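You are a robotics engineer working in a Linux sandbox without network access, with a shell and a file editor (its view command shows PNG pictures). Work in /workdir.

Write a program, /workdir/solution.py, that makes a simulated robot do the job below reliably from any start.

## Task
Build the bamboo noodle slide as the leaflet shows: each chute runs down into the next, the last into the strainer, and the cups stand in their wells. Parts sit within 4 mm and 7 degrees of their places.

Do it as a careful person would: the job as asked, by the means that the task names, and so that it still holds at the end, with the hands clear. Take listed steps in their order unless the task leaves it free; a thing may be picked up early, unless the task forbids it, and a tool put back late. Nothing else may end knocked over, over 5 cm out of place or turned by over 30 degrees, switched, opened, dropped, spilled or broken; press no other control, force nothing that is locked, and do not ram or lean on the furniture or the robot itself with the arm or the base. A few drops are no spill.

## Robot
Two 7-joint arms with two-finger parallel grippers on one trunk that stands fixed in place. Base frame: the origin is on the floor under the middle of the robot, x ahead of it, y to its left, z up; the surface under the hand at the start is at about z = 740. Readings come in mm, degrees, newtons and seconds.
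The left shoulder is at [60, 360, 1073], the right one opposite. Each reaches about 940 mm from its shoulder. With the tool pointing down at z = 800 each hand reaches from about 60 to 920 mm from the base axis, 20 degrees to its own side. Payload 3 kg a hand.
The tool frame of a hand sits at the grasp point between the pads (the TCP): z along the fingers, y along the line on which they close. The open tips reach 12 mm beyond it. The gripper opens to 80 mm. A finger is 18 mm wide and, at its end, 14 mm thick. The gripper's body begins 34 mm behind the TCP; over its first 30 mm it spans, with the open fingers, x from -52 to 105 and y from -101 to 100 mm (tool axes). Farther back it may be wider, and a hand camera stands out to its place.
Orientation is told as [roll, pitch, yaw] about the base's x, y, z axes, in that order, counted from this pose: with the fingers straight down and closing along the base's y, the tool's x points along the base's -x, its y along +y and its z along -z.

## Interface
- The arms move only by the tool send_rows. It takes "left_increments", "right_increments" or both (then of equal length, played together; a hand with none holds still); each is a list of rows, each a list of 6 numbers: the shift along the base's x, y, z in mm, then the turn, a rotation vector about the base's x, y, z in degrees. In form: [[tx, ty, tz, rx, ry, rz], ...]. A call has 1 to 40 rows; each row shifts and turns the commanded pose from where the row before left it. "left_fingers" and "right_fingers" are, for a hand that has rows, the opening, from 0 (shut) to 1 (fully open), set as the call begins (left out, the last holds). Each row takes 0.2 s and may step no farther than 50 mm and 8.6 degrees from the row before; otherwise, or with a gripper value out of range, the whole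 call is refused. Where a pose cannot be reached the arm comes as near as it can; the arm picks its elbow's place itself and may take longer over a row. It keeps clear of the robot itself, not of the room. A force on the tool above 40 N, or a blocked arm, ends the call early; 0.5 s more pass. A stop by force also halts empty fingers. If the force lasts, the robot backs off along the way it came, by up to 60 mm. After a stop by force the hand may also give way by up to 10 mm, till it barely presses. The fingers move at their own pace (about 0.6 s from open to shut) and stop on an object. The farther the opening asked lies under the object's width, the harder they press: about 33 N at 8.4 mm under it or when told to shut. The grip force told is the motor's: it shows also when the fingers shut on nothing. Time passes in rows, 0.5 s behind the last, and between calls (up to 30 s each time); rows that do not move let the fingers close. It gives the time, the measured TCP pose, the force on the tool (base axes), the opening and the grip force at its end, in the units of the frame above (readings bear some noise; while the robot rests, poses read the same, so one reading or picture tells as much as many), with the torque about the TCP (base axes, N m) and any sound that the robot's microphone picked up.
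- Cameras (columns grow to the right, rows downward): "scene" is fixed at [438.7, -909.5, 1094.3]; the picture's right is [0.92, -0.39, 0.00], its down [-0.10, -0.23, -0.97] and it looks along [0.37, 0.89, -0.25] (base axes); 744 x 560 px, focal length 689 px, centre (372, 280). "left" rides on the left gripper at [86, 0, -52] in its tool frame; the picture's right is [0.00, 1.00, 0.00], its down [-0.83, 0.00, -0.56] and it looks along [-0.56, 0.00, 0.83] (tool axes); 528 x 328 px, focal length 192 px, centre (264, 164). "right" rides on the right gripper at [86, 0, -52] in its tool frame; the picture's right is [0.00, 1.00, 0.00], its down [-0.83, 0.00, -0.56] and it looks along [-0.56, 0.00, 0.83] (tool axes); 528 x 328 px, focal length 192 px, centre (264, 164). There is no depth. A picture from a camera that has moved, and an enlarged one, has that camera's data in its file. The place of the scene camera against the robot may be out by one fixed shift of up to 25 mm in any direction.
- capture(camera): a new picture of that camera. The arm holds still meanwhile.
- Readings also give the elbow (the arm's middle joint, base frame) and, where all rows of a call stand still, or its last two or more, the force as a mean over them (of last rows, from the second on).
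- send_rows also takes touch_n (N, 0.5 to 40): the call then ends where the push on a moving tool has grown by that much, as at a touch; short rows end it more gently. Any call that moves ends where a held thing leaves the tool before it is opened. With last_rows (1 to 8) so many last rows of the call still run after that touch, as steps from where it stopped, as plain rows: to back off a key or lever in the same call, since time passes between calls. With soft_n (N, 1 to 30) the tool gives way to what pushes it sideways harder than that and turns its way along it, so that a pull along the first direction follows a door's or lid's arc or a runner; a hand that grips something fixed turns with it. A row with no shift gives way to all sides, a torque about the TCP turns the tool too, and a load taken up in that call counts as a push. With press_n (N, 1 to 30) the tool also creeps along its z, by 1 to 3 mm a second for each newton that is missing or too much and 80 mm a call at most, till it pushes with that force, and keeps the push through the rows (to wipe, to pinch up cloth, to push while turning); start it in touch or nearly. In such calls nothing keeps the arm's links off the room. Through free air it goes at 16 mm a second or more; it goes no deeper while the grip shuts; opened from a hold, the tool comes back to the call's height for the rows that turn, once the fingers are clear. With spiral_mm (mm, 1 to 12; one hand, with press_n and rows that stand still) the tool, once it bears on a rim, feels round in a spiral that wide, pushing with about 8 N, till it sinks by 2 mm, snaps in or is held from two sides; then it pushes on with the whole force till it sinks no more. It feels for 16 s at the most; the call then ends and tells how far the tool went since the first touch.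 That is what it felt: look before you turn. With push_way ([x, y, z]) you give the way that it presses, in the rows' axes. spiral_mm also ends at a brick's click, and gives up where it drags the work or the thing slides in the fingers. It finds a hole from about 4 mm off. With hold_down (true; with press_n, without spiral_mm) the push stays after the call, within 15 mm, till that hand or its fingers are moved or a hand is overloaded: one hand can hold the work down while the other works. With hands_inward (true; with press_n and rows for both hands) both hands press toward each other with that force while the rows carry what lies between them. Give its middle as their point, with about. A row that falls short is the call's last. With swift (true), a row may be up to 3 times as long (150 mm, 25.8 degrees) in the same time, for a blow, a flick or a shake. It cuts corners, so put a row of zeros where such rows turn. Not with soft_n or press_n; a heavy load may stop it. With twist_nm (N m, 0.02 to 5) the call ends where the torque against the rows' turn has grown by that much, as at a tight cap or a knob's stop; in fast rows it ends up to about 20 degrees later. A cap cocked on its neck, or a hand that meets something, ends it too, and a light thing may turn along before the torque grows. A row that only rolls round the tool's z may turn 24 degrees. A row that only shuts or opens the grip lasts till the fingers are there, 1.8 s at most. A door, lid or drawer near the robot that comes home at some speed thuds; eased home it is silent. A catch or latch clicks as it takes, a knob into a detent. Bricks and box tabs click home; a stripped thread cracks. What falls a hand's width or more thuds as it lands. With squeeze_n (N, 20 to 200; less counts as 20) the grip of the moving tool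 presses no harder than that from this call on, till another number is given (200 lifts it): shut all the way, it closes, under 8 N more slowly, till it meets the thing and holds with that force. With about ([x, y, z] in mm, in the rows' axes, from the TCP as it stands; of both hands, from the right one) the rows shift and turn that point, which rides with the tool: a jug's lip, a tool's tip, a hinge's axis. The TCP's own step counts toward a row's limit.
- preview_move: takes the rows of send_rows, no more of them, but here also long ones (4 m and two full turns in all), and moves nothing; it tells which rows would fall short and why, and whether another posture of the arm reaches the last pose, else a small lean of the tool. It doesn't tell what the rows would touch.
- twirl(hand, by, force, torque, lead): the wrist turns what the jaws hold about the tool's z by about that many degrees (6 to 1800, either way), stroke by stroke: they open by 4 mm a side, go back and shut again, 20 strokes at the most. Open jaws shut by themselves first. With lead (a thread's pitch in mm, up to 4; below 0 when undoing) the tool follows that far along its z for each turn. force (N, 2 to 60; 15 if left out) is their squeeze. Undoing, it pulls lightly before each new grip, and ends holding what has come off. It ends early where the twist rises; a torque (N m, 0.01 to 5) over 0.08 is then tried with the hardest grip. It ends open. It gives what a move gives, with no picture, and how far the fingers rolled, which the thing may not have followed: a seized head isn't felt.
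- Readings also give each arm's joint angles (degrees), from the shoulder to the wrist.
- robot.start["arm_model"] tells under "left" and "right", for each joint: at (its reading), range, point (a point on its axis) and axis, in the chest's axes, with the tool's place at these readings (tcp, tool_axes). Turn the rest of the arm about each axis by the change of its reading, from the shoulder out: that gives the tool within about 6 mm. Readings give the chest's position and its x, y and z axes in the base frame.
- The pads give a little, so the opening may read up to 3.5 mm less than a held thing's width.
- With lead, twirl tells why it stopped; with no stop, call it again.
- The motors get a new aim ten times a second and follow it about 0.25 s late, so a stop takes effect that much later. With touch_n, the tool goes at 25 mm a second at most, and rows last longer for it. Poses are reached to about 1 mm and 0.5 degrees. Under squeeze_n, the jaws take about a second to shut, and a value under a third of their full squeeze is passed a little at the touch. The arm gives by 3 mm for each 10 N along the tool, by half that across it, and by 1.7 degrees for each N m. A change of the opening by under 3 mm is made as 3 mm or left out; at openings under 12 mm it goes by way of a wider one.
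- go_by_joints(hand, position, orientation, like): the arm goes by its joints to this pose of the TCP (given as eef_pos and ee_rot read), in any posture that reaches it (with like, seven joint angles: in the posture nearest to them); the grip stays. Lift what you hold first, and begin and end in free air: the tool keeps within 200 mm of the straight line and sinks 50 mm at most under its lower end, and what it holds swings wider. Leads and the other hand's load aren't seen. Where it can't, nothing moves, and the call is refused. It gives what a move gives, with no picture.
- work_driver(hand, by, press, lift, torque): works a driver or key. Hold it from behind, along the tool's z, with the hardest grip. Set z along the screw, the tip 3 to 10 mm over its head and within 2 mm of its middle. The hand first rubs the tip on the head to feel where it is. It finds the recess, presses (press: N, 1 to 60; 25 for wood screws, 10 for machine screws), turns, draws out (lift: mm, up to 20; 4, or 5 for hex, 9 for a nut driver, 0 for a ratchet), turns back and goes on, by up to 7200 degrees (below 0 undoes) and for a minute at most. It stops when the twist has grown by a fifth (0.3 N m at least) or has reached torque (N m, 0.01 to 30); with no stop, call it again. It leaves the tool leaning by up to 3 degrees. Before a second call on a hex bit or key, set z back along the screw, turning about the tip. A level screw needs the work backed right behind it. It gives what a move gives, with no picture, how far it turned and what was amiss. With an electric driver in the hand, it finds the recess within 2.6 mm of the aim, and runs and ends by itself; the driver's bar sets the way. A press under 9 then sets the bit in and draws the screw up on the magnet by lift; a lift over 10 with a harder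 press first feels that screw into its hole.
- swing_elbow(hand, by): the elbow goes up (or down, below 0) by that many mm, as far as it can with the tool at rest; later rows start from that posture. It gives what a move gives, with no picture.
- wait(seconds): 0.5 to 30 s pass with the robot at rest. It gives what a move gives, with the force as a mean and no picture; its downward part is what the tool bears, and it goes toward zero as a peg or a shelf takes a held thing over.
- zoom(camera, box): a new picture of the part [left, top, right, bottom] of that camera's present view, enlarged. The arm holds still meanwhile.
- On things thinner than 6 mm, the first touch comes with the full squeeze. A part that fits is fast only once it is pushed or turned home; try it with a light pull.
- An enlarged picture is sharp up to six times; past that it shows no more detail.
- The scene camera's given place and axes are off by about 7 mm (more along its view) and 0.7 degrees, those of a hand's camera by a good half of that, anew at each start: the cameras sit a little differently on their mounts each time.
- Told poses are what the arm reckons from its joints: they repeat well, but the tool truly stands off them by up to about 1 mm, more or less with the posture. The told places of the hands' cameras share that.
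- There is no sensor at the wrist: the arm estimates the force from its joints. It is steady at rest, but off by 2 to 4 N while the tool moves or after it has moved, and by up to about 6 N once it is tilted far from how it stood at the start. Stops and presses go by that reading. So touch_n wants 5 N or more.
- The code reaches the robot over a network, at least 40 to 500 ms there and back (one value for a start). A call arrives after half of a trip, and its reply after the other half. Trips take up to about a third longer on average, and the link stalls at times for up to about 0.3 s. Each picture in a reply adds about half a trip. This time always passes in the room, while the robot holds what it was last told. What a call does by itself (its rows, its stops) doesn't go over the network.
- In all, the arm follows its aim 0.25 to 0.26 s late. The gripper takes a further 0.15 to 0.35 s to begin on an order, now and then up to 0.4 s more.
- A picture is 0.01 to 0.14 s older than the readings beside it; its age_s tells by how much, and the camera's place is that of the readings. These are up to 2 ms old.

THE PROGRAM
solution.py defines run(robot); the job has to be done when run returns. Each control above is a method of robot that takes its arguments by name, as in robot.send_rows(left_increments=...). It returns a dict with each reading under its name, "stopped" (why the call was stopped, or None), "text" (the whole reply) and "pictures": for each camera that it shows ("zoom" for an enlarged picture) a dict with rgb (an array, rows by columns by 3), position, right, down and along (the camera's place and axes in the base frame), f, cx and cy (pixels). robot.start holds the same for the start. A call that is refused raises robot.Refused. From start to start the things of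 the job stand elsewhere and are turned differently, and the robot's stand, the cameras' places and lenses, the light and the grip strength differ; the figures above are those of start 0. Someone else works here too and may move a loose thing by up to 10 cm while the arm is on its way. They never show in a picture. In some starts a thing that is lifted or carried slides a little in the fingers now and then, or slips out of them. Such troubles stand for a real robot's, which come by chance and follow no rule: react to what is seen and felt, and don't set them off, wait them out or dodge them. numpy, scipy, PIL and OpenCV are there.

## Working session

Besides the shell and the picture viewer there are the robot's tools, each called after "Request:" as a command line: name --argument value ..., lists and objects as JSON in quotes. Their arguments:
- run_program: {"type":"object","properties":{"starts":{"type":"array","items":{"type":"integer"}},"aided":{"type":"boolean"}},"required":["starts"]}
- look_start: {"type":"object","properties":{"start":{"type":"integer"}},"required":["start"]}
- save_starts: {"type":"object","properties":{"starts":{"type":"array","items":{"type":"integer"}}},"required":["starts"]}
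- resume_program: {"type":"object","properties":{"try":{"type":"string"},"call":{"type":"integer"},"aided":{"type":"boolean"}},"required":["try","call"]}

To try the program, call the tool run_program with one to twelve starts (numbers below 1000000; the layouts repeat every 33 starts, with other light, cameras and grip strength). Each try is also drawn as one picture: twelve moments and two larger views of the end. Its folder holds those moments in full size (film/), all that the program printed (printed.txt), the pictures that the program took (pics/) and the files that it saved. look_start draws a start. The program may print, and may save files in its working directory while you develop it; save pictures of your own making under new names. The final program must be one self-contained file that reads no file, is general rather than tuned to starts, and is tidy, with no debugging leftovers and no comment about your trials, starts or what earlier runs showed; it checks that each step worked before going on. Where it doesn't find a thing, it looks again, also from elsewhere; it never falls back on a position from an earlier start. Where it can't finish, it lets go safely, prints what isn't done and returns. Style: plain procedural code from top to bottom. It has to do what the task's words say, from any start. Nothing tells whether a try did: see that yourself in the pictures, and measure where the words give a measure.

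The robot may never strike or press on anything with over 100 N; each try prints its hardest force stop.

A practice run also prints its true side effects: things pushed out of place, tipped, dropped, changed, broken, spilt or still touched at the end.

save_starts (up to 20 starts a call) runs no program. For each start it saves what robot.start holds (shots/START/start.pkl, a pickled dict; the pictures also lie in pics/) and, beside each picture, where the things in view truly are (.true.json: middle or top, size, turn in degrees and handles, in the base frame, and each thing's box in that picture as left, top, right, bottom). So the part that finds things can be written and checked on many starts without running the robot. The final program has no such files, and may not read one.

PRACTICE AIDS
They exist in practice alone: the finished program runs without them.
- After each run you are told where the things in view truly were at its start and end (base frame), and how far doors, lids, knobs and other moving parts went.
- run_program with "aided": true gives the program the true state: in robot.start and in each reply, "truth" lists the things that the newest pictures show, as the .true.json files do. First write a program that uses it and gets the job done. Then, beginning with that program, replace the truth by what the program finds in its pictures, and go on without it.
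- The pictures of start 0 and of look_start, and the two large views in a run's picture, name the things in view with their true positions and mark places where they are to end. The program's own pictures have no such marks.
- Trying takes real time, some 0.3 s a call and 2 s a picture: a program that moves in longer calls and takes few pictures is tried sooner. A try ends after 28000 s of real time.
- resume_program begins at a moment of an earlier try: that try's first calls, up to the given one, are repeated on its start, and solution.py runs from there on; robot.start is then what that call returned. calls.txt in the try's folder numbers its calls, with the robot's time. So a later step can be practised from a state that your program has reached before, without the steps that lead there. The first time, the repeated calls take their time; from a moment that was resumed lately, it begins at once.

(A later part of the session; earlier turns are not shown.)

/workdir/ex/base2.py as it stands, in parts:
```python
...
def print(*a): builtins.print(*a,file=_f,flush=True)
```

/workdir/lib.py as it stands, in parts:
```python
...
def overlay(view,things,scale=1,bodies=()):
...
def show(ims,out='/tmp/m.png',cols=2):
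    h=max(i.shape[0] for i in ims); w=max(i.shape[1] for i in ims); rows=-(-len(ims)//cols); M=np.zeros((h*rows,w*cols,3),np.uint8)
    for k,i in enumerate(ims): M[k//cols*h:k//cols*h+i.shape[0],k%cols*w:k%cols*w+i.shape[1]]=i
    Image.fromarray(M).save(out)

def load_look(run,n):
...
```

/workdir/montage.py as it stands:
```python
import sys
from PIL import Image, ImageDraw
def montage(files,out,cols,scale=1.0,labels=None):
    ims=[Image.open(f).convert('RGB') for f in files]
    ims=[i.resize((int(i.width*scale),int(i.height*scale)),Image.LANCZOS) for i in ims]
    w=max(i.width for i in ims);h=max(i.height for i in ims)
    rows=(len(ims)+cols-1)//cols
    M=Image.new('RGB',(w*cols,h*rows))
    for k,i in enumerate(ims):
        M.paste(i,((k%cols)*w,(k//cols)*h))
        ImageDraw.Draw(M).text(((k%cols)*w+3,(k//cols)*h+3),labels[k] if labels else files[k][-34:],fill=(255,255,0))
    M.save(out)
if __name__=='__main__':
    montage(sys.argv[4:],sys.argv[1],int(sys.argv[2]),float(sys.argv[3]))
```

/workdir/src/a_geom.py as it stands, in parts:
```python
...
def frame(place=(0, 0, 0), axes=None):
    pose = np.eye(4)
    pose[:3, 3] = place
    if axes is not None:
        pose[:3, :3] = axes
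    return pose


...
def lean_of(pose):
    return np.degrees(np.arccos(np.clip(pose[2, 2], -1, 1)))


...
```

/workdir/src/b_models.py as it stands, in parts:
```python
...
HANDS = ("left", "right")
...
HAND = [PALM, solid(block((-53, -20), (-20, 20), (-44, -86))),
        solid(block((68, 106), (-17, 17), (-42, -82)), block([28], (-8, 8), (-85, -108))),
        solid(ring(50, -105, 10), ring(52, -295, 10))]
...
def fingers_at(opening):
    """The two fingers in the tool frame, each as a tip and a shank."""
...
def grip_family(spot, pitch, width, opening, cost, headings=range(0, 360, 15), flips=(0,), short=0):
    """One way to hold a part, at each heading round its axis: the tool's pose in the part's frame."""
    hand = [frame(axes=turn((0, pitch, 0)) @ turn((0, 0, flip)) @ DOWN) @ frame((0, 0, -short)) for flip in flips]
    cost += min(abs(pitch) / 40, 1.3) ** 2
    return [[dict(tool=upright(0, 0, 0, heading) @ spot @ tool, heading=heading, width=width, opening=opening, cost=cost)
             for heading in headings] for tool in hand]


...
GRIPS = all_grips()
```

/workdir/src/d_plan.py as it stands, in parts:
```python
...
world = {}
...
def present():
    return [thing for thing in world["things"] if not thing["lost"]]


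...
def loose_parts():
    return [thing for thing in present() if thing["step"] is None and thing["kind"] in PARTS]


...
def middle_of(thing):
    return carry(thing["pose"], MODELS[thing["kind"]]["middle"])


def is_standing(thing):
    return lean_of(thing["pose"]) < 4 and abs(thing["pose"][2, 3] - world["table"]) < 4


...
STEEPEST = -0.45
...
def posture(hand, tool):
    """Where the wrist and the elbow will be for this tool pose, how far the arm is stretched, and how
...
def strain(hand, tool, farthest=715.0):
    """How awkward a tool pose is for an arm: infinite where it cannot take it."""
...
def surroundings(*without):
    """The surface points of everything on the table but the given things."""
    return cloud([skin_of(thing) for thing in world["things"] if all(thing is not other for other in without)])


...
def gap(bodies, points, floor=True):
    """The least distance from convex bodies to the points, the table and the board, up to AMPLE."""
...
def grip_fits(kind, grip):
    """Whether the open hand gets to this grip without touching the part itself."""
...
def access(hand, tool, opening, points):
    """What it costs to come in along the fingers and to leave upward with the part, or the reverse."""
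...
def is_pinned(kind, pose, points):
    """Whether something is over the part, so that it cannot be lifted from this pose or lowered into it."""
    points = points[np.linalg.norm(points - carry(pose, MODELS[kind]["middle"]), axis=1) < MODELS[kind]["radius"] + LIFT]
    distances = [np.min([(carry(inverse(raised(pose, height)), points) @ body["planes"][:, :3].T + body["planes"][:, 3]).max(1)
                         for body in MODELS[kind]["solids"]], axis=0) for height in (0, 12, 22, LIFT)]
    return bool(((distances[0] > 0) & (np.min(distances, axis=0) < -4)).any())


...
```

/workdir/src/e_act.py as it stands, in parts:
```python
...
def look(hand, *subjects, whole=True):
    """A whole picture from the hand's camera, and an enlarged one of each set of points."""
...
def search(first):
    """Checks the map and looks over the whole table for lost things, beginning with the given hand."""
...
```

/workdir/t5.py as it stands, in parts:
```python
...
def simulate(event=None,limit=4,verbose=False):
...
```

```bash
cd /workdir; for s in 35 36 38 39 40 42 43 44; do echo "== $s"; python3 story.py 015_start$s; done
```

```text
== 35
52 l tub; 109 l strainer; 144 l cup 1; 174 l cup 2; 206 l cup 3; 236 l post 1 w33 c5 (747,231,740)>(620,35,740); 278 r post 1; 325 l post 2 w33 c0 (753,295,740)>(620,-35,740) DROP[753 295 32 ] take! search ex; 381 l post 2; 423 l post 3; 459 l post 4; 491 l post 5; 527 r chute 1; 556 r chute w4 c13 (944,-204,740)>(620,105,740) DROP[ 791 -200 151 ] search ex; 621 SWEEP search ex; 685 SWEEP search ex; 749 SWEEP search ex; 812 SWEEP search ex; 876 SWEEP search ex; 938 SWEEP search ex; 1001 SWEEP search ex; 1064 SWEEP search ex; 1126 SWEEP search ex; 1187 SWEEP search ex; 1250 SWEEP search ex; 1313 r chute 2; 1349 r chute 3; 1392 l spout NOMOVE;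 1427 inspect NOMOVE; 1435 inspect NOMOVE; 1435 inspect;  1435  END real 2114 cpu 201
== 36
54 l tub; 112 l strainer; 147 l cup 1; 180 l cup 2; 210 l cup 3; 238 l post 1 DROP[721 238 33 ] take! search ex; 299 l post 1; 339 l post 2 SLIP take! search ex; 392 l post 2; 431 l post 3; 463 l post 4; 498 l post 5; 540 r chute 1 DROP[ 844 -336 31 ] take! search ex; 599 r chute 1; 642 r chute 2; 672 r chute 3 SLIP search ex; 724 r chute 3; 761 r chute 4; 811 l spout; 847 inspect;   854  END real 1358 cpu 105
== 38
51 l tub; 110 l strainer; 147 l cup 1 DROP[743 81 46 ] search ex; 200 l cup w51 c0 (723,86,761)>(640,140,740); 232 l cup 1; 259 l cup 2; 287 l cup 3 DROP[696 138 64 ] search ex ex; 356 l cup 3; 392 l post 3 w33 c0 (788,245,740)>(600,35,740); 427 l post 1; 459 l post 2 w33 c0 (783,314,740)>(620,-35,740); 502 r post 2; 533 r post 3 SLIP search ex; 578 r post 3; 624 l post 4; 657 l post 5; 692 r chute 1; 727 r chute 2; 758 r chute 3 DROP[ 761 -301 67 ] search ex; 807 r chute w43 c2 (805,-150,847)>(640,35,740); 843 r post 2 w33 c0 (805,-150,762)>(640,175,740); 880 r post 2; 913 r chute 2; 948 r chute w43 c1 (805,-150,847)>(640,35,740); 977 r chute 2; 1022 l spout DROP[ 631 -118 32 ] take! search ex; 1071 l spout; 1116 l spout w51 c1 (870,142,976)>(640,-35,740) SLIP take! search; 1162 l spout w51 c1 (871,142,975)>(640,-35,740); 1199 l spout NOMOVE; 1235 inspect NOMOVE; 1245 inspect NOMOVE; 1245 inspect;  1245  END real 2113 cpu 198
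== 39
60 l tub DROP[696 19 70 ] search ex; 151 l cup 2 maplost approach! search ex; 196 l tub w4 c0 (682,31,761)>(620,280,740); 237 l tub; 269 l strainer approach!; 280 l strainer; 316 l cup 1; 348 l cup 2; 380 l cup 3; 410 l post 1 w33 c5 (731,274,740)>(640,0,740); 457 r post 1; 502 l post 2 w33 c0 (741,329,740)>(640,-35,740); 544 r post 2 DROP[ 721 -100 109 ] search ex; 598 r post 2 w33 c0 (707,-89,762)>(640,-35,740); 637 r post 2; 682 l post 3; 716 l post 4; 758 l post 5; 804 r chute 1; 837 r chute 2; 871 r chute 3; 913 r chute w4 c6 (862,-305,740)>(620,0,740); 964 l chute 4 DROP[621 -2 33 ] take! search ex; 1021 l chute 4; 1062 l spout DROP[625 -67 55 ] search ex NOMOVE; 1121 inspect NOMOVE; 1156 inspect NOMOVE; 1156 inspect;  1156  END real 2023 cpu 395
== 40
55 l tub; 115 l strainer; 151 l cup 1 set_down; 189 l cup 1 DROP[607 131 32 ] take! search ex; 241 l cup 1; 278 l cup 2 DROP[658 41 100 ] search ex; 336 l cup 2; 375 l cup 3; 403 l post 1 w33 c0 (765,232,741)>(620,35,740); 446 r post 1; 490 l post 2 w33 c0 (724,318,740)>(620,-35,740); 532 r post 2 DROP[684 -91 116 ] search ex; 583 r post 2 w33 c0 (688,-95,762)>(620,-35,740); 626 r post 2 SLIP take! search ex; 683 r post 2; 731 l post 3; 765 l post 4; 799 l post 5; 837 r chute 1 DROP[ 818 -334 68 ] search ex; 899 r chute 1; 941 r chute 2 DROP[ 798 -149 131 ] set_down search; 998 r chute 2; 1042 r chute 3 DROP[ 603 -275 85 ] search ex; 1101 r chute 3; 1147 r chute 4; 1193 l spout DROP[626 -81 53 ] search ex; 1258 l spout w51 c7 (631,-111,755~)>(625,-59,766~); 1345 r spout w51 c4 (626,-59,766~)>(620,-35,740); 1402 l spout; 1437 inspect;  1443  END real 2359 cpu 236
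== 42
64 l tub; 127 l strainer; 170 l cup 1; 209 l cup 2; 248 l cup 3; 286 l post 1; 328 l post 2; 370 l post 3; 416 l post 4; 452 l post 5 DROP[892 340 33 ] take! search ex; 521 l post 5; 582 r chute 1; 617 r chute 2 SLIP search ex; 681 r chute w33 c15 (644,-293,757~)>(658,-331,756~); 764 l chute w4 c9 (659,-331,757~)>(640,245,740); 822 r chute 2; 869 r chute 3; 907 r chute w43 c3 (836,-331,739)>(640,-280,740); 945 r chute 4 DROP[ 636 -259 63 ] search ex; 1008 r chute w33 c14 (629,-245,756~)>(638,-255,756~); 1073 r chute w4 c7 (638,-254,756~)>(600,105,740); 1122 r chute 4; 1172 l spout DROP[622 -14 83 ] search ex; 1278 r spout w51 c11 (614,-51,755~)>(625,-24,766~); 1324 r spout w51 c5 (626,-22,766~)>(600,-35,740) SLIP search ex; 1392 r spout w51 c4 (575,-8,766~)>(600,-35,740); 1459 l spout SLIP take! search ex; 1523 l spout; 1570 inspect;  1577  END real 2394 cpu 255
== 43
59 l tub; 122 l strainer approach!; 135 l strainer; 172 l cup 1; 206 l cup 2 DROP[650 65 90 ] search ex; 266 l cup 2; 308 l cup 3; 341 l post 1 w33 c1 (760,245,740)>(600,-35,739); 388 r post 1; 428 l post 2 w33 c0 (822,227,740)>(620,-35,739); 472 r post 2; 515 l post 3; 548 l post 4 DROP[808 378 32 ] take! search ex; 612 l post 4; 654 l post 5; 695 r chute 1 DROP[ 686 -209 73 ] search ex; 755 r chute w4 c3 (682,-222,742)>(620,0,739); 796 r chute 1; 831 r chute 2 DROP[ 743 -237 143 ] search maplost ex; 895 r chute w33 c12 (770,-316,757~)>(624,-316,756~) DROP[ 770 -317 49 ] take! search ex; 976 r chute w33 c12 (755,-320,757~)>(624,-316,756~); 1037 l chute w4 c6 (624,-316,756~)>(620,140,739) maplost approach! search ex; 1082 l chute w4 c7 (625,-317,755~)>(620,140,739); 1136 r chute 2; 1172 r chute w4 c6 (860,-291,740)>(620,0,739) DROP[ 860 -291 33 ] take! search ex; 1238 r chute w4 c6 (860,-289,740)>(620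,0,739); 1290 r chute 3; 1327 r chute w4 c7 (713,-222,740)>(620,210,739); 1372 l chute 4; 1422 l spout DROP[690 61 156 ] search ex; 1497 r spout w51 c5 (648,128,766~)>(620,-35,739); 1558 l spout; 1595 inspect;  1604  END real 2493 cpu 200
== 44
52 l tub DROP[602 257 76 ] search ex; 132 l tub; 169 l strainer; 206 l cup 1; 236 l cup 2; 265 l cup 3; 294 l post 1 w33 c5 (730,235,740)>(600,-35,740); 336 r post 1; 373 l post 2 w33 c1 (871,247,740)>(620,-35,740); 414 r post 2; 456 l post 3; 490 l post 4; 521 l post 5; 559 r chute 1 DROP[ 692 -307 33 ] take! search ex; 607 r chute 1; 643 r chute 2; 673 r chute 3; 705 r chute w4 c7 (850,-330,740)>(620,0,740) DROP[ 789 -306 30 ] search ex; 762 r chute w43 c3 (791,-303,740)>(620,0,740); 810 l chute 4; 844 l spout DROP[ 605 -157 33 ] take! search ex; 898 l spout; 939 inspect;   947  END real 1406 cpu 116
```

```bash
cd /workdir && awk '$1>=575 && $1<=690' runs/015_start35/out.txt | cut -c1-260 | grep -v "look0\|identified"; ./py - <<'EOF'
from lib import *
import re
n=[int(re.search(r'look(\d+)',l).group(1)) for l in open('runs/015_start35/out.txt') if re.search(r'look\d+',l) and 621<=int(l.split()[0])<=660]
ims=[]
for k in n[:2]:
    d=load_look('015_start35',k); ims+=[overlay(v,present(),1.3) for v in d['views']]
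show(ims)
EOF
```

```text
  576    closed 3.4 37.8 [-1.9, 0.2, 2.9]
  582     NOTE let go of chute at [ 791. -200.  151.] row 11 of 44
  583    travel False right [620.   37.7 812.7   7.7  43.8 182.8] err [ 153.9 -293.7  126.5   -0.2    0.1   -2.4] [-17.4, 33.1, 25.8, 104.5, -92.8, 19.9, -97.0]
  583   put FAILED
  583  search right
  593    suspects [ 545 1100 -560  630] False
  597    suspects [ 545 1100 -560  630] False
  601    suspects [ 545 1100 -560  630] False
  601   examine right [ 848.  -205.5  780.7]
  621     suspects [ 718.  978. -336.  -76.] True 1.17<chute (849.6,-175.6,781.3|y20.5 l97.4)> 1.17<chute (849.5,-175.7,781.3|y20.5 l97.5)> 1.16<chute (849.5,-175.7,781.4|y20.5 l97.5)> 1.16<chute (849.6,-175.6,781.4|y20.5 l97.4)> 1.16<chute (849.5,-175.7,781.3
  621     fit_loose <chute (849.3,-175.5,781.0|y20.6 l96.6)>
  621  sweep <right chute w48 lean104 hd0 step=None cost13.3 at (849.3,-175.5,781.0|y20.6 l96.6) goal (848.9,-209.5,780.9|y20.6 l96.6)>
  635    travel True right [ 859.4 -193.2  990.    -0.    22.   179.3] err [-0.1 -2.4 -1.3 -0.2  0.  -0.2] [-18.5, 55.5, 50.1, 69.2, -55.3, 54.8, -142.7]
  636    fit_loose <chute (849.4,-175.4,781.1|y20.8 l96.7)>
  638    travel True right [ 859.4 -193.2  820.9   -0.1   22.3  179.4] err [ 0.  -2.1 -1.4  0.   0.2 -0.4] [-14.9, 68.9, 42.2, 67.5, -63.4, 42.2, -137.1]
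  638    fit_loose <chute (849.2,-175.5,780.6|y20.8 l96.3)>
  640      #376 no touch None [876.4, -192.8, 778.6] F [0.1, 0.7, 3.7] o 60.8
  642   felt True off at point [ 0.1  0.6 -0.3] track [ 0.  -1.5 -1.1 -0.2  0.  -0.4]
  642     #377 no touch None [876.2, -228.9, 777.3] F [2.2, 2.0, 2.5] o 60.8
  648  search right
  650   travel True right [ 858.7 -227.1 1040.     0.2   22.3  179.4] err [ 0.3 -2.2 -1.7 -0.   0.1 -0.3] [-22.8, 52.1, 53.3, 69.5, -53.1, 57.9, -146.5]
  652   travel True right [ 750. -220. 1020.    0.   30.  180.] err [ 0.7 -2.8 -1.4  0.   0.1 -0.1] [-40.2, 33.5, 57.8, 106.9, -60.1, 35.4, -129.4]
  659   travel True right [ 700. -330. 1030.    0.    0.   80.] err [ 0.5 -2.2 -1.1  0.2  0.2 -0.3] [-39.9, 26.0, 49.2, 99.6, -21.3, 64.4, -63.8]
  659    suspects [ 545 1100 -560  630] False
  663   travel True right [ 640. -330. 1040.    0.    0.    0.] err [ 0.  -2.1 -0.9  0.1 -0.3 -0.2] [-37.3, 9.5, 41.7, 114.3, -7.3, 58.5, 8.0]
  663    suspects [ 545 1100 -560  630] False
  666    suspects [ 545 1100 -560  630] False
  666   examine right [ 863.3 -222.9  764.2]
  685     suspects [ 733.  993. -353.  -93.] True 1.29<chute (869.9,-222.2,780.9|y29.8 l173.0)> 1.28<chute (869.9,-222.1,780.9|y29.7 l173.0)> 1.28<chute (869.9,-222.1,780.9|y29.7 l173.0)> 1.28<chute (869.9,-222.1,780.9|y29.7 l173.0)> 1.28<chute (870.0,-222.2,7
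  685     fit_loose <chute (870.0,-222.1,781.0|y29.7 l172.9)>
  685  sweep <right chute w65 lean172 hd0 step=None cost6.5 at (870.0,-222.1,781.0|y29.7 l172.9) goal (869.5,-256.1,780.9|y29.7 l172.9)>
```

View /tmp/m.png

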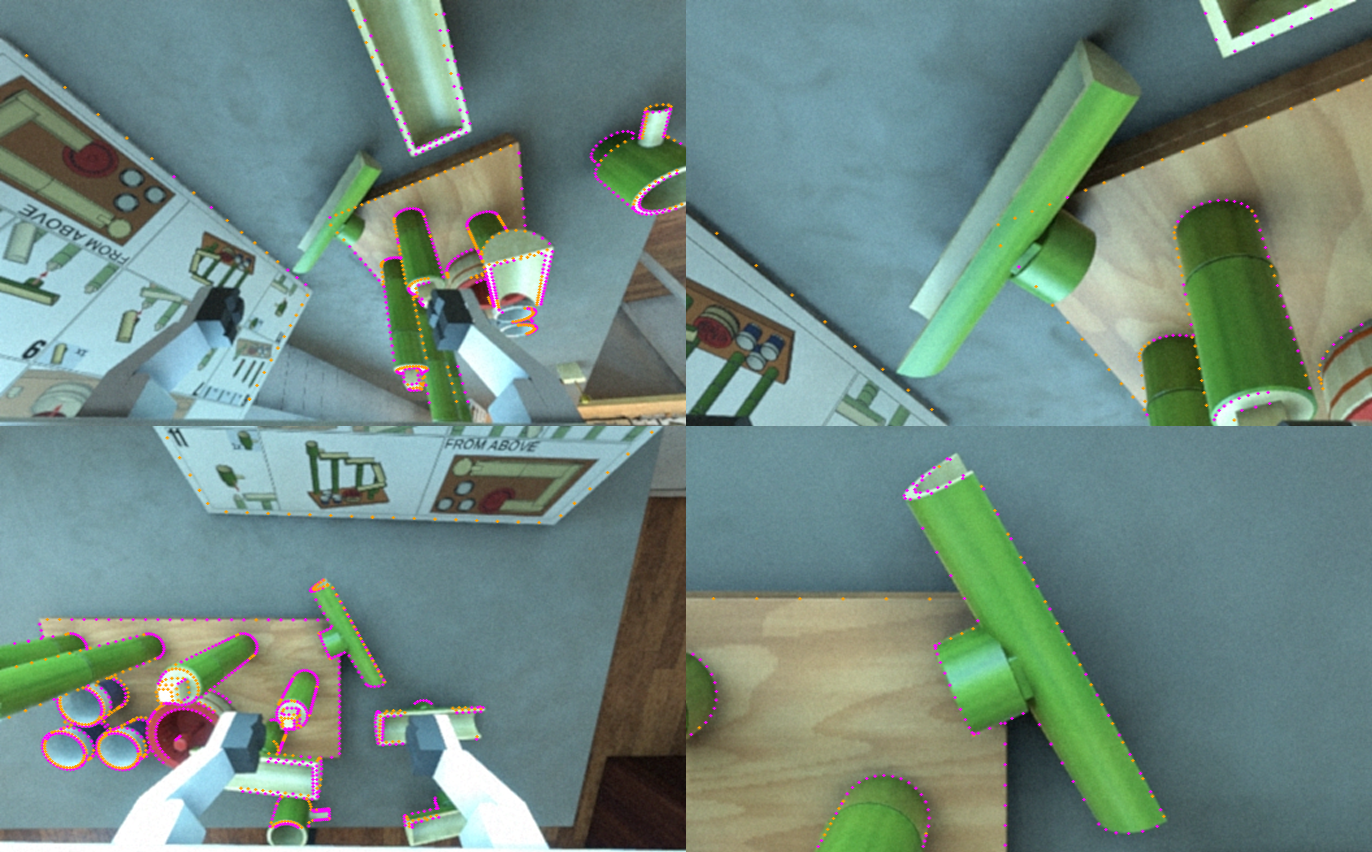

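```bash
cd /workdir && cat > lk.py <<'EOF'
# lk.py RUN t0 t1 [max] : overlays of the looks in a time span
from lib import *
import re
run=sys.argv[1]; t0,t1=int(sys.argv[2]),int(sys.argv[3]); mx=int(sys.argv[4]) if len(sys.argv)>4 else 4
n=[int(re.search(r'look(\d+)',l).group(1)) for l in open('runs/%s/out.txt'%run) if re.search(r'look\d+ #',l) and t0<=int(l.split()[0])<=t1]
ims=[]
for k in n:
    d=load_look(run,k); ims+=[overlay(d['views'][-1],present(),1.2)]
print(n); show(ims[-mx:])
EOF
awk '$1>=770 && $1<=810' runs/015_start38/out.txt | cut -c1-260 | grep -v "identified\|travel True"; awk '$1>=1080 && $1<=1125' runs/015_start39/out.txt | cut -c1-260 | grep -v "identified\|travel True"; ./py lk.py 015_start38 785 806 2; cp /tmp/m.png /tmp/m1.png; ./py lk.py 015_start39 1090 1120 2; python3 -c "
from PIL import Image
a,b=Image.open('/tmp/m1.png'),Image.open('/tmp/m.png'); c=Image.new('RGB',(a.width,a.height+b.height)); c.paste(a,(0,0)); c.paste(b,(0,a.height)); c.save('/tmp/m.png')"
```

```text
  771    felt True off at point [ 0.7  1.2 -0.1] track [-0.   0.4 -0.1 -0.1 -0.2  0. ]
  772    closed 3.5 32.1 [-1.2, 0.3, 0.7]
  775     NOTE let go of chute at [ 761. -301.   67.] row 0 of 27
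  776    travel False right [836.7 -75.4 955.1 -20.  -11.9  86. ] err [ -94.5 -216.5  -89.4   -0.    -0.1   -2.4] [-41.0, 47.2, 46.7, 108.1, -55.1, 23.3, -45.4]
  776   put FAILED
  776  search right
  785   look110 #473 right [ 750.3 -220.1 1020.2    0.    29.7  180.1] [192] o 79.9 q [ 106.  -70.   43. -126.]
  790   look111 #475 right [ 700.2 -330.1 1030.9    0.     0.    80.2] [192] o 79.9 q [ 99. -33.  68. -58.]
  790    suspects [ 545 1100 -560  630] False
  794   look112 #477 right [ 639.4 -330.2 1041.    -0.1   -0.2    0.3] [192] o 79.9 q [114. -13.  60.  11.]
  794    suspects [ 545 1100 -560  630] False
  797   look113 #479 right [ 598.9 -109.4 1030.7   -0.2   -0.1  -24.9] [192] o 79.9 q [111. -18.  60.  62.]
  797    suspects [ 545 1100 -560  630] False
  797   examine right [ 784.6 -307.1  773.3]
  800    look114 #482 right [ 771.  -307.   937.2   -0.2   14.9    0. ] [192, 483] o 79.9 q [ 60. -31.  89.  17.]
  804    look115 #485 right [ 776.  -317.3  937.1    0.1   14.9   60.1] [192, 484] o 79.9 q [ 69. -47.  84. -35.]
  807    look116 #488 right [ 788.4 -318.3  937.1   -0.1   14.9  120. ] [192, 483] o 79.9 q [ 84. -59.  67. -86.]
  807     suspects [ 655.  915. -437. -177.] True 1.65<chute (771.1,-304.1,753.1|y-84.0 l50.3)> 1.65<chute (771.1,-304.1,753.1|y-84.0 l50.2)> 1.65<chute (771.0,-304.1,753.4|y-84.0 l50.5)> 1.65<chute (771.1,-304.1,753.3|y-84.0 l50.4)> 1.65<chute (771.1,-304.1,7
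  807     fit_loose <chute (771.2,-304.1,753.0|y-83.9 l50.0)>
  807  carry_out <right chute w43 lean10 hd0 step=None cost2.0 at (805.7,-150.4,847.7|y176.5 l0.2) goal (640.0,35.0,740.0|y90.0 l0.0)>
 1080    felt True off at point [-0.1 -0.2  0.2] track [-0.5  0.7  0.2  0.1  0.1  0.1]
 1082    closed 51.5 27.8 [-1.5, 0.2, 2.7]
 1086     NOTE let go of spout at [625. -67.  55.] row 2 of 35
 1088    travel False left [ 841.6  134.4 1054.1    0.    24.  -177. ] err [-210.6 -182.6 -198.8    0.1    0.2   -4.2] [21.1, 38.3, 16.1, 102.6, -51.4, 28.4, -105.7]
 1088   put FAILED
 1088  search left
 1095   look135 #588 left [ 749.4  201.2 1070.5   -0.1   29.8 -179.9] [192] o 79.9 q [ 107.  -26.   30. -148.]
 1100   look136 #590 left [ 718.9  291.2 1080.4   -4.2  -14.1  -74.9] [192] o 79.9 q [ 91.  11.  69. -76.]
 1100    suspects [ 545 1100 -560  630] False
 1106   look137 #592 left [ 589.7   90.3 1070.4    0.1   -0.1   35. ] [192] o 79.9 q [108.  -2.  64.  63.]
 1106    suspects [ 545 1100 -560  630] False
 1109   look138 #594 left [ 700.3  330.3 1069.9    0.1    0.1   -0. ] [192] o 79.9 q [97. -2. 67.  4.]
 1109    suspects [ 545 1100 -560  630] False
 1109   examine left [648.4 -66.6 775.3]
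 1114    look139 #597 left [635.2 -67.3 939.3   0.1  15.1   0.2] [192, 489] o 79.9 q [65. -1. 80. 37.]
 1118    look140 #600 left [641.6 -55.5 939.6  -0.2  15.  -60.1] [192, 491] o 79.9 q [ 62. -18.  84. -16.]
 1121    look141 #603 left [ 654.3  -55.5  939.2   -0.2   15.1 -120. ] [192, 490] o 79.9 q [ 77. -33.  69. -66.]
 1121     suspects [ 518.  778. -197.   63.] True 1.53<spout (625.4,-85.7,757.3|y-70.5 l65.3)> 1.52<spout (625.6,-85.9,757.0|y-70.6 l65.3)> 1.51<spout (625.3,-85.6,757.7|y-70.6 l66.2)> 1.51<spout (625.5,-85.7,757.0|y-70.4 l64.9)> 1.51<spout (625.1,-85.5,757.9|
 1121     fit_loose <spout (624.9,-86.0,756.7|y-70.7 l66.2)>
 1121  NOTE no move for ['spout']
 1121  cpu next_move 134
 1121  inspect
[110, 111, 112, 113, 114, 115]
[135, 136, 137, 138, 139, 140]
```

View /tmp/m.png

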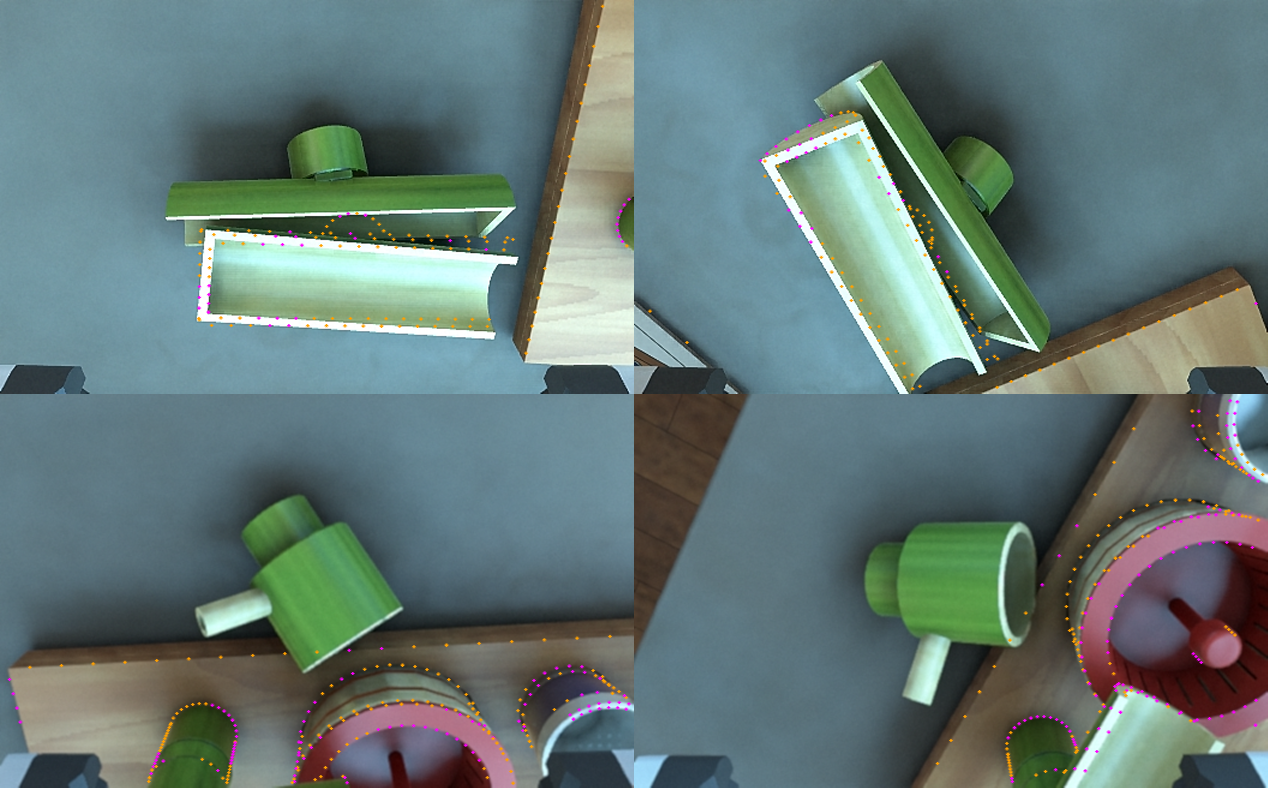

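```bash
cd /workdir && cat > t18.py <<'EOF'
# planner from a logged state: t18.py RUN LOOK
from t5 import *
def state(run,n):
    d=load_look(run,n)
    for t in world['things']: t.pop('hold',None)
    return d
def diagnose(th,top=8):
    pts=surroundings(th); R=[]
    for fam in GRIPS[th['kind']]:
        for g in fam:
            tool=th['pose']@g['tool']
            if tool[2,2]<STEEPEST and grip_fits(th['kind'],g):
                for h in HANDS:
                    if strain(h,tool)<np.inf:
                        f=gap([(tool,b) for b in fingers_at(g['opening'])],pts); p=gap([(tool,b) for b in HAND],pts)
                        R.append((min(f,p),'%s w%d z%.0f lean%.0f tilt%.0f fingers %.1f hand %.1f access %.1f'%(h,g['width'],g['tool'][2,3],np.degrees(np.arccos(-g['tool'][2,2])),np.degrees(np.arccos(-tool[2,2])),f,p,access(h,tool,g['opening'],pts))))
    print('pinned',is_pinned(th['kind'],th['pose'],pts))
    for r in sorted(R,key=lambda r:-r[0])[:top]: print(r[1])
if __name__=='__main__':
    state(sys.argv[1],int(sys.argv[2]))
    for th in loose_parts():
        if not is_standing(th): print(th['kind'],middle_of(th),lean_of(th['pose'])); diagnose(th)
    if len(sys.argv)>3:
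        t0=time.time(); print(simulate(),time.time()-t0)
EOF
./py t18.py 015_start39 142; ./py t18.py 015_start38 117; grep -m3 "look0[4-9]" runs/015_start35/out.txt | head -0; awk '$1>=621 && $1<=700' runs/015_start35/out.txt | grep -o "look[0-9]*" | tr '\n' ' '
```

```text
spout [653.39 -79.4  777.66] 66.18387928122176
pinned False
left w33 z8 lean90 tilt25 fingers 3.3 hand 11.7 access 5.2
right w33 z8 lean90 tilt25 fingers 3.3 hand 11.7 access 6.5
left w33 z8 lean90 tilt25 fingers 3.3 hand 15.2 access 5.3
right w33 z8 lean90 tilt25 fingers 3.3 hand 15.2 access 6.0
left w51 z49 lean66 tilt20 fingers 15.0 hand 3.1 access 5.4
right w51 z49 lean66 tilt20 fingers 15.0 hand 3.1 access 5.5
left w51 z49 lean66 tilt20 fingers 15.0 hand 3.1 access 5.4
right w51 z49 lean66 tilt20 fingers 15.0 hand 3.1 access 5.4
chute [ 789.77 -299.11  768.91] 50.01619394802262
pinned True
right w4 z38 lean51 tilt40 fingers -2.4 hand 2.2 access inf
right w4 z38 lean51 tilt40 fingers -2.4 hand 2.2 access inf
right w4 z49 lean52 tilt4 fingers -1.2 hand -31.5 access inf
right w4 z49 lean52 tilt4 fingers -1.2 hand -31.5 access inf
right w4 z49 lean44 tilt6 fingers -1.3 hand -31.6 access inf
right w4 z49 lean44 tilt6 fingers -1.3 hand -31.6 access inf
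look084 look085 look086 look087 look088 look089 look090 look091 look092 look093 look094 
```

```bash
cd /workdir && cat > /tmp/x.py <<'EOF'
from t18 import *
state('015_start38',117)
th=[t for t in loose_parts() if not is_standing(t)][0]
for fam in GRIPS['chute']:
    g=fam[0]
    if g['width']==33.4:
        tool=th['pose']@g['tool']; print(g['tool'][:3,2],tool[:3,2],grip_fits('chute',g),[strain(h,tool) for h in HANDS],posture('right',tool)[2:])
EOF
./py /tmp/x.py
```

```text
[-0.   -0.91 -0.41] [-0.9  -0.04  0.43] False [inf, inf] (np.float64(995.2964301366592), np.float64(178.39489060064147))
[-0.   -0.91 -0.41] [-0.9  -0.04  0.43] False [inf, inf] (np.float64(995.2964301366592), np.float64(-1.605109399358554))
[ 0.    0.91 -0.41] [ 0.29 -0.09 -0.95] False [inf, 0.0] (np.float64(589.8943018479387), np.float64(-1.1219752894886312))
[ 0.    0.91 -0.41] [ 0.29 -0.09 -0.95] False [inf, np.float64(0.22195061776278352)] (np.float64(589.8943018479387), np.float64(178.87802471051134))
[-0. -1. -0.] [-0.65  0.02  0.76] True [inf, inf] (np.float64(949.954475047513), np.float64(178.84004226398054))
[-0. -1. -0.] [-0.65  0.02  0.76] True [inf, inf] (np.float64(949.954475047513), np.float64(-1.1599577360195212))
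[ 0.  1. -0.] [ 0.65 -0.02 -0.76] True [inf, inf] (np.float64(556.373780164518), np.float64(-1.3918001315614958))
[ 0.  1. -0.] [ 0.65 -0.02 -0.76] True [inf, inf] (np.float64(556.373780164518), np.float64(178.60819986843853))
[-0.   -0.93  0.37] [-0.33  0.08  0.94] False [inf, inf] (np.float64(886.0841593489218), np.float64(178.92592989811953))
[-0.   -0.93  0.37] [-0.33  0.08  0.94] False [inf, inf] (np.float64(886.0841593489218), np.float64(-1.0740701018804657))
[0.   0.93 0.37] [ 0.89  0.04 -0.46] False [inf, inf] (np.float64(573.0853087507544), np.float64(-2.200854173353207))
[0.   0.93 0.37] [ 0.89  0.04 -0.46] False [inf, inf] (np.float64(573.0853087507544), np.float64(177.7991458266468))
[-0.   -0.79  0.62] [-0.05  0.12  0.99] False [inf, inf] (np.float64(829.3695492111756), np.float64(178.9542896543055))
[-0.   -0.79  0.62] [-0.05  0.12  0.99] False [inf, inf] (np.float64(829.3695492111756), np.float64(-1.0457103456944878))
[0.   0.79 0.62] [ 0.98  0.08 -0.2 ] False [inf, inf] (np.float64(561.1647176788092), np.float64(184.11830638985612))
[0.   0.79 0.62] [ 0.98  0.08 -0.2 ] False [inf, inf] (np.float64(561.1647176788092), np.float64(4.118306389856116))
[-0.   -0.67  0.74] [0.12 0.14 0.98] False [inf, inf] (np.float64(791.0075687619777), np.float64(178.9686364135323))
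[-0.   -0.67  0.74] [0.12 0.14 0.98] False [inf, inf] (np.float64(791.0075687619777), np.float64(-1.031363586467677))
[0.   0.67 0.74] [ 0.99  0.1  -0.03] False [inf, inf] (np.float64(555.9992287462284), np.float64(180.05099745114842))
[0.   0.67 0.74] [ 0.99  0.1  -0.03] False [inf, inf] (np.float64(555.9992287462284), np.float64(0.05099745114839038))
```

```bash
cd /workdir && cat > /tmp/x.py <<'EOF'
from lib import *
for heading in (90,70,0):
  for pitch in (66,78,90,102,112,128,138,155,180):
    out=[]
    for short in (3,6):
        ok=[z for z in range(-2,10) if all(grip_fits('chute',f[0]) for f in grip_family(frame((0,0,z)),pitch,33.4,45,0,[heading],(0,180),short=short))]
        ok1=[z for z in range(-2,10) if any(grip_fits('chute',f[0]) for f in grip_family(frame((0,0,z)),pitch,33.4,45,0,[heading],(0,180),short=short))]
        out.append((short,max(ok,default=None),max(ok1,default=None)))
    print(heading,pitch,out)
for kind in ('spout','cup','post 1','post 3'):
    c={}
    for fam in GRIPS[kind]:
        g=fam[0]; k=(g['width'],round(np.degrees(np.arccos(-g['tool'][2,2]))),round(g['tool'][2,3]))
        if k[1]>40: c.setdefault(k,[]).append(sum(grip_fits(kind,g) for g in fam))
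    print(kind,c)
EOF
./py /tmp/x.py
```

```text
90 66 [(3, -1, -1), (6, 0, 0)]
90 78 [(3, 3, 3), (6, 3, 3)]
90 90 [(3, 4, 4), (6, 5, 5)]
90 102 [(3, 4, 4), (6, 4, 4)]
90 112 [(3, 3, 3), (6, 3, 3)]
90 128 [(3, 2, 2), (6, 4, 4)]
90 138 [(3, 3, 3), (6, 3, 3)]
90 155 [(3, 3, 3), (6, 6, 6)]
90 180 [(3, 5, 5), (6, 8, 8)]
70 66 [(3, None, None), (6, None, None)]
70 78 [(3, None, None), (6, None, None)]
70 90 [(3, None, None), (6, 0, 0)]
70 102 [(3, 5, 5), (6, 6, 6)]
70 112 [(3, 7, 7), (6, 7, 7)]
70 128 [(3, 5, 5), (6, 6, 6)]
70 138 [(3, 4, 4), (6, 5, 5)]
70 155 [(3, 3, 3), (6, 6, 6)]
70 180 [(3, 5, 5), (6, 8, 8)]
0 66 [(3, None, None), (6, None, None)]
0 78 [(3, None, None), (6, None, None)]
0 90 [(3, None, None), (6, None, None)]
0 102 [(3, None, None), (6, None, None)]
0 112 [(3, None, 7), (6, None, 7)]
0 128 [(3, -1, 9), (6, 4, 9)]
0 138 [(3, 9, 9), (6, 9, 9)]
0 155 [(3, 9, 9), (6, 9, 9)]
0 180 [(3, 9, 9), (6, 9, 9)]
spout {(51.8, 44, 55): [24, 24], (51.8, 52, 54): [24, 24], (33.4, 66, 9): [0, 0], (51.8, 66, 49): [22, 22], (33.4, 90, 8): [17, 17], (51.8, 90, 46): [13, 13], (33.4, 112, 7): [24, 24], (51.8, 112, 43): [11, 11], (33.4, 128, 7): [6, 6], (51.8, 128, 42): [11, 11], (33.4, 138, 7): [18, 18], (51.8, 138, 41): [0, 0]}
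cup {(49.8, 44, 35): [24, 24], (49.8, 52, 34): [24, 24], (47.5, 66, 21): [12, 12], (47.5, 90, 20): [12, 12], (47.5, 112, 19): [12, 12], (47.5, 128, 18): [12, 12], (47.5, 138, 18): [12, 12]}
post 1 {(33.4, 44, 31): [24, 24], (33.4, 52, 30): [24, 24], (33.4, 66, 21): [2, 2], (33.4, 66, 22): [2, 2], (33.4, 90, 19): [2, 2], (33.4, 90, 21): [2, 2], (33.4, 112, 18): [2, 2], (33.4, 112, 20): [2, 2], (33.4, 128, 17): [2, 2], (33.4, 128, 19): [2, 2], (33.4, 138, 17): [2, 2], (33.4, 138, 19): [2, 2]}
post 3 {(33.4, 44, 117): [24, 24], (33.4, 52, 116): [24, 24], (33.4, 66, 65): [2, 2], (33.4, 66, 21): [0, 2], (33.4, 66, 105): [2, 2], (33.4, 90, 64): [2, 2], (33.4, 90, 20): [2, 2], (33.4, 90, 104): [2, 2], (33.4, 112, 63): [2, 2], (33.4, 112, 19): [2, 2], (33.4, 112, 103): [2, 0], (33.4, 128, 62): [0, 0], (33.4, 128, 18): [2, 2], (33.4, 128, 102): [0, 0], (33.4, 138, 62): [0, 0], (33.4, 138, 18): [2, 2], (33.4, 138, 102): [0, 0]}
```

```bash
cd /workdir && awk '$1>=90 && $1<=196' runs/015_start39/out.txt | cut -c1-230 | grep -v "identified\|travel True\|look0"; echo; awk '$1>=160 && $1<=190' runs/015_start40/out.txt | cut -c1-230 | grep -v "identified\|travel True";  echo; awk '$1>=962 && $1<=1000' runs/015_start40/out.txt | cut -c1-230 | grep -v "identified\|travel True"
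```

```text
   92     fit_loose <tub (622.4,270.7,740.9|y0.0 l0.1)>
   95     fit_loose <tub (622.5,270.7,740.5|y0.0 l0.1)>
   99       #43 no touch None [622.7, 317.5, 774.6] F [0.2, 0.5, 2.0] o 17.8
  101    felt True off at point [0.2 0.4 0.2] track [-1.7  0.8 -1.9 -0.3 -0.1 -0.1]
  103    closed 4.3 27.9 [-0.2, 0.4, 2.1]
  111     NOTE let go of tub at [696.  19.  70.] row 18 of 29
  112    travel False left [740.8  19.  812.   -5.4  -0.2   2.9] err [-36.3  35.6  23.8   0.2  -0.1  -1.3] [7.1, 46.8, 21.3, 88.5, -15.0, 45.3, 33.7]
  112   put FAILED
  112  search left
  131    suspects [ 545 1100 -560  630] False
  136    suspects [ 545 1100 -560  630] False
  139    suspects [ 545 1100 -560  630] False
  139   examine left [703.2  45.6 786.6]
  151     suspects [573. 833. -84. 176.] True 0.97<tub (664.7,38.1,824.2|y102.9 l162.8)> 0.96<tub (665.6,29.2,767.9|y-162.0 l14.7)> 0.95<tub (670.3,32.6,766.5|y-19.5 l2.2)> 0.93<tub (674.3,31.9,762.1|y0.0 l0.0)> 0.79<tub (664.8,38
  151     fit_loose <tub (665.0,37.6,823.0|y103.0 l163.4)>
  151  carry_out <left cup w51 lean12 hd255 step=cup 2 cost0.2 at (604.8,166.3,740.4|y-0.0 l0.0) goal (779.0,96.0,754.6|y-27.1 l0.1)>
  162     fit_loose <cup (604.4,165.1,739.9|y-0.0 l0.1)>
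  162     check_map lost [('<tub (665.0,37.6,823.0|y103.0 l163.4)>', (0.28, 40))]
  162      suspects [354. 854. -85. 415.] False
  162    approach FAILED
  162   take FAILED
  162  search left
  176    suspects [ 545 1100 -560  630] False
  181    suspects [ 545 1100 -560  630] False
  184    suspects [ 545 1100 -560  630] False
  184   examine left [703.2  45.  786.6]
  196     suspects [573. 833. -85. 175.] True 1.12<tub (681.8,31.8,761.1|y-40.8 l14.8)> 1.09<tub (681.1,32.4,761.2|y-25.4 l14.0)> 1.06<tub (684.0,32.1,763.5|y114.2 l19.7)> 0.97<tub (667.8,30.0,763.6|y-177.5 l10.6)> 0.92<tub (672.6
  196     fit_loose <tub (682.8,31.4,761.6|y-41.1 l16.3)>
  196  carry_out <left tub w4 lean5 hd0 step=None cost0.0 at (682.8,31.4,761.6|y-41.1 l16.3) goal (620.0,280.0,740.1|y-42.1 l0.0)>

  161     look018 #81 left [596.8  39.5 822.8   0.1  -0.1 -75. ] [192, 607] o 63.7 q [110.  -9.  36. -38.]
  161     fit_loose <cup (597.6,38.3,739.9|y0.0 l0.1)>
  164       #83 no touch None [598.6, 37.9, 777.3] F [-0.3, -0.7, 0.6] o 63.7
  166    felt True off at point [ 0.9 -0.4 -0.6] track [ 0.   0.6  0.  -0.1 -0.2 -0. ]
  168    closed 51.2 30.0 [-0.8, -0.2, 0.7]
  174     look019 #88 left [714.9  74.1 816.7   0.   -0.1 -72.6] [192, 451] o 51.4 q [ 85.  -8.  47. -44.]
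  174    held False slip(tool) [ 2.4 -0.3 -1.4 -0.2  0.6  0. ] pose (713.9,76.6,780.1|y2.4 l0.5) board (779.0,-7.7,740.3|y-87.7 l0.1) sup (0.27, 158)
  174   put FAILED
  174   set_down <left cup w51 lean0 hd285 step=cup 1 cost0.0 at (713.9,76.6,780.1|y2.4 l0.5) goal (715.7,73.1,754.1|y2.3 l0.0)> (597.6,38.3,739.9|y0.0 l0.1)
  179      look020 #91 left [597.3  36.9 801.   -0.3  -0.5 -75.3] [192, 425] o 51.4 q [109.  -8.  34. -39.]
  179     held True slip(tool) [ 0.   0.1 11.7  1.4 -0.3  0.9] pose (596.4,36.0,751.3|y-1.2 l1.9) board (779.0,-7.7,740.3|y-87.7 l0.1) sup (0.86, 192)
  181      look021 #94 left [596.   38.9 814.2   1.3   0.1 -74.2] [192, 480] o 51.4 q [111. -10.  34. -37.]
  181     held True slip(tool) [-0.1  0.4 11.7  1.6 -0.3  0.9] pose (596.5,38.8,764.5|y-0.1 l0.3) board (779.0,-7.7,740.3|y-87.7 l0.1) sup (0.89, 196)
  183        #96 STOP stopped in row 12 (left hand): the force on the tool changed by as much as was asked; the commanded pose now lies on the row's line, as far along as t [596.9, 38.1, 789.8] F [1.0, -0.3, 1.1] o 51.4
  186     felt False off at point [-0.2 -0.2  4.2] track [-1.   0.6  0.  -0.2  0.1 -0.2]
  189   look022 #100 left [596.2  37.9 834.9   1.3   0.1 -74.2] [192, 652] o 64.3 q [111.  -9.  37. -37.]
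  189   fit_loose <cup (596.8,38.4,740.0|y-0.2 l0.3)>
  189  carry_out <left cup w51 lean0 hd255 step=cup 1 cost0.0 at (608.2,131.3,740.6|y0.0 l0.0) goal (715.4,72.8,754.1|y2.3 l0.0)>

  964     NOTE let go of chute at [ 798. -149.  131.] row 22 of 25
  965    travel False right [ 798.7 -127.3  912.2  -20.   -11.9    2. ] err [-1.9  1.3  0.3 -0.  -0.1 -0.2] [49.8, 58.4, -43.7, 70.0, 15.4, 57.5, 14.6]
  965   put FAILED
  965   set_down <right chute w4 lean23 hd0 step=chute 2 cost2.9 at (609.6,-294.7,740.6|y-93.4 l0.1) goal (799.5,-148.6,847.1|y-177.7 l0.0)> (609.6,-294.7,740.6|y-93.4 l0.1)
  972      look124 #544 right [ 586.6 -291.   805.7  -19.8  -12.    86.3] [192, 254] o 2.6 q [ 142.   18.   -9. -102.]
  972     held True slip(tool) [ 4.   1.1  7.2  3.3 -1.5 -0.1] pose (611.5,-293.9,758.0|y-93.4 l3.5) board (778.1,-5.4,740.1|y-87.7 l0.0) sup (0.8, 144)
  974      look125 #547 right [ 586.1 -289.3  813.9  -16.5  -10.6   86.3] [192, 255] o 2.6 q [ 140.   26.   -2. -105.]
  974     held True slip(tool) [ 4.5  1.2  7.2  3.6 -1.8 -0.3] pose (608.3,-293.3,764.9|y-93.1 l0.4) board (778.1,-5.4,740.1|y-87.7 l0.0) sup (0.85, 156)
  976        #549 STOP stopped in row 13 (right hand): the force on the tool changed by as much as was asked; the commanded pose now lies on the row's line, as far along as  [587.3, -290.0, 788.9] F [-1.4, 0.4, -0.3] o 2.6
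  980     felt False off at point [-0.2  0.2  3.3] track [-1.5  1.3  0.  -0.1 -0.1  0. ]
  983   look126 #553 right [ 574.6 -297.6  831.3  -16.4  -10.2   85.9] [192, 319] o 15.5 q [ 143.   25.    0. -104.]
  983   fit_loose <chute (609.4,-294.9,740.1|y-93.6 l0.1)>
  983  search right
  993   look127 #557 right [ 748.6 -219.6 1019.6    0.1   30.1  179.8] [192] o 79.5 q [ 110.  -30.   23. -145.]
  998   look128 #559 right [ 699.  -329.7 1030.3    0.1    0.    79.7] [192] o 79.5 q [101.  -3.  62. -75.]
  998    suspects [ 545 1100 -560  630] False
  998  carry_out <right chute w4 lean23 hd0 step=chute 2 cost3.3 at (609.4,-294.9,740.1|y-93.6 l0.1) goal (800.0,-149.4,847.6|y-177.6 l0.1)>
```

```bash
cd /workdir && ./py lk.py 015_start39 186 215 4
```

```text
[23, 24, 25, 26, 27]
```

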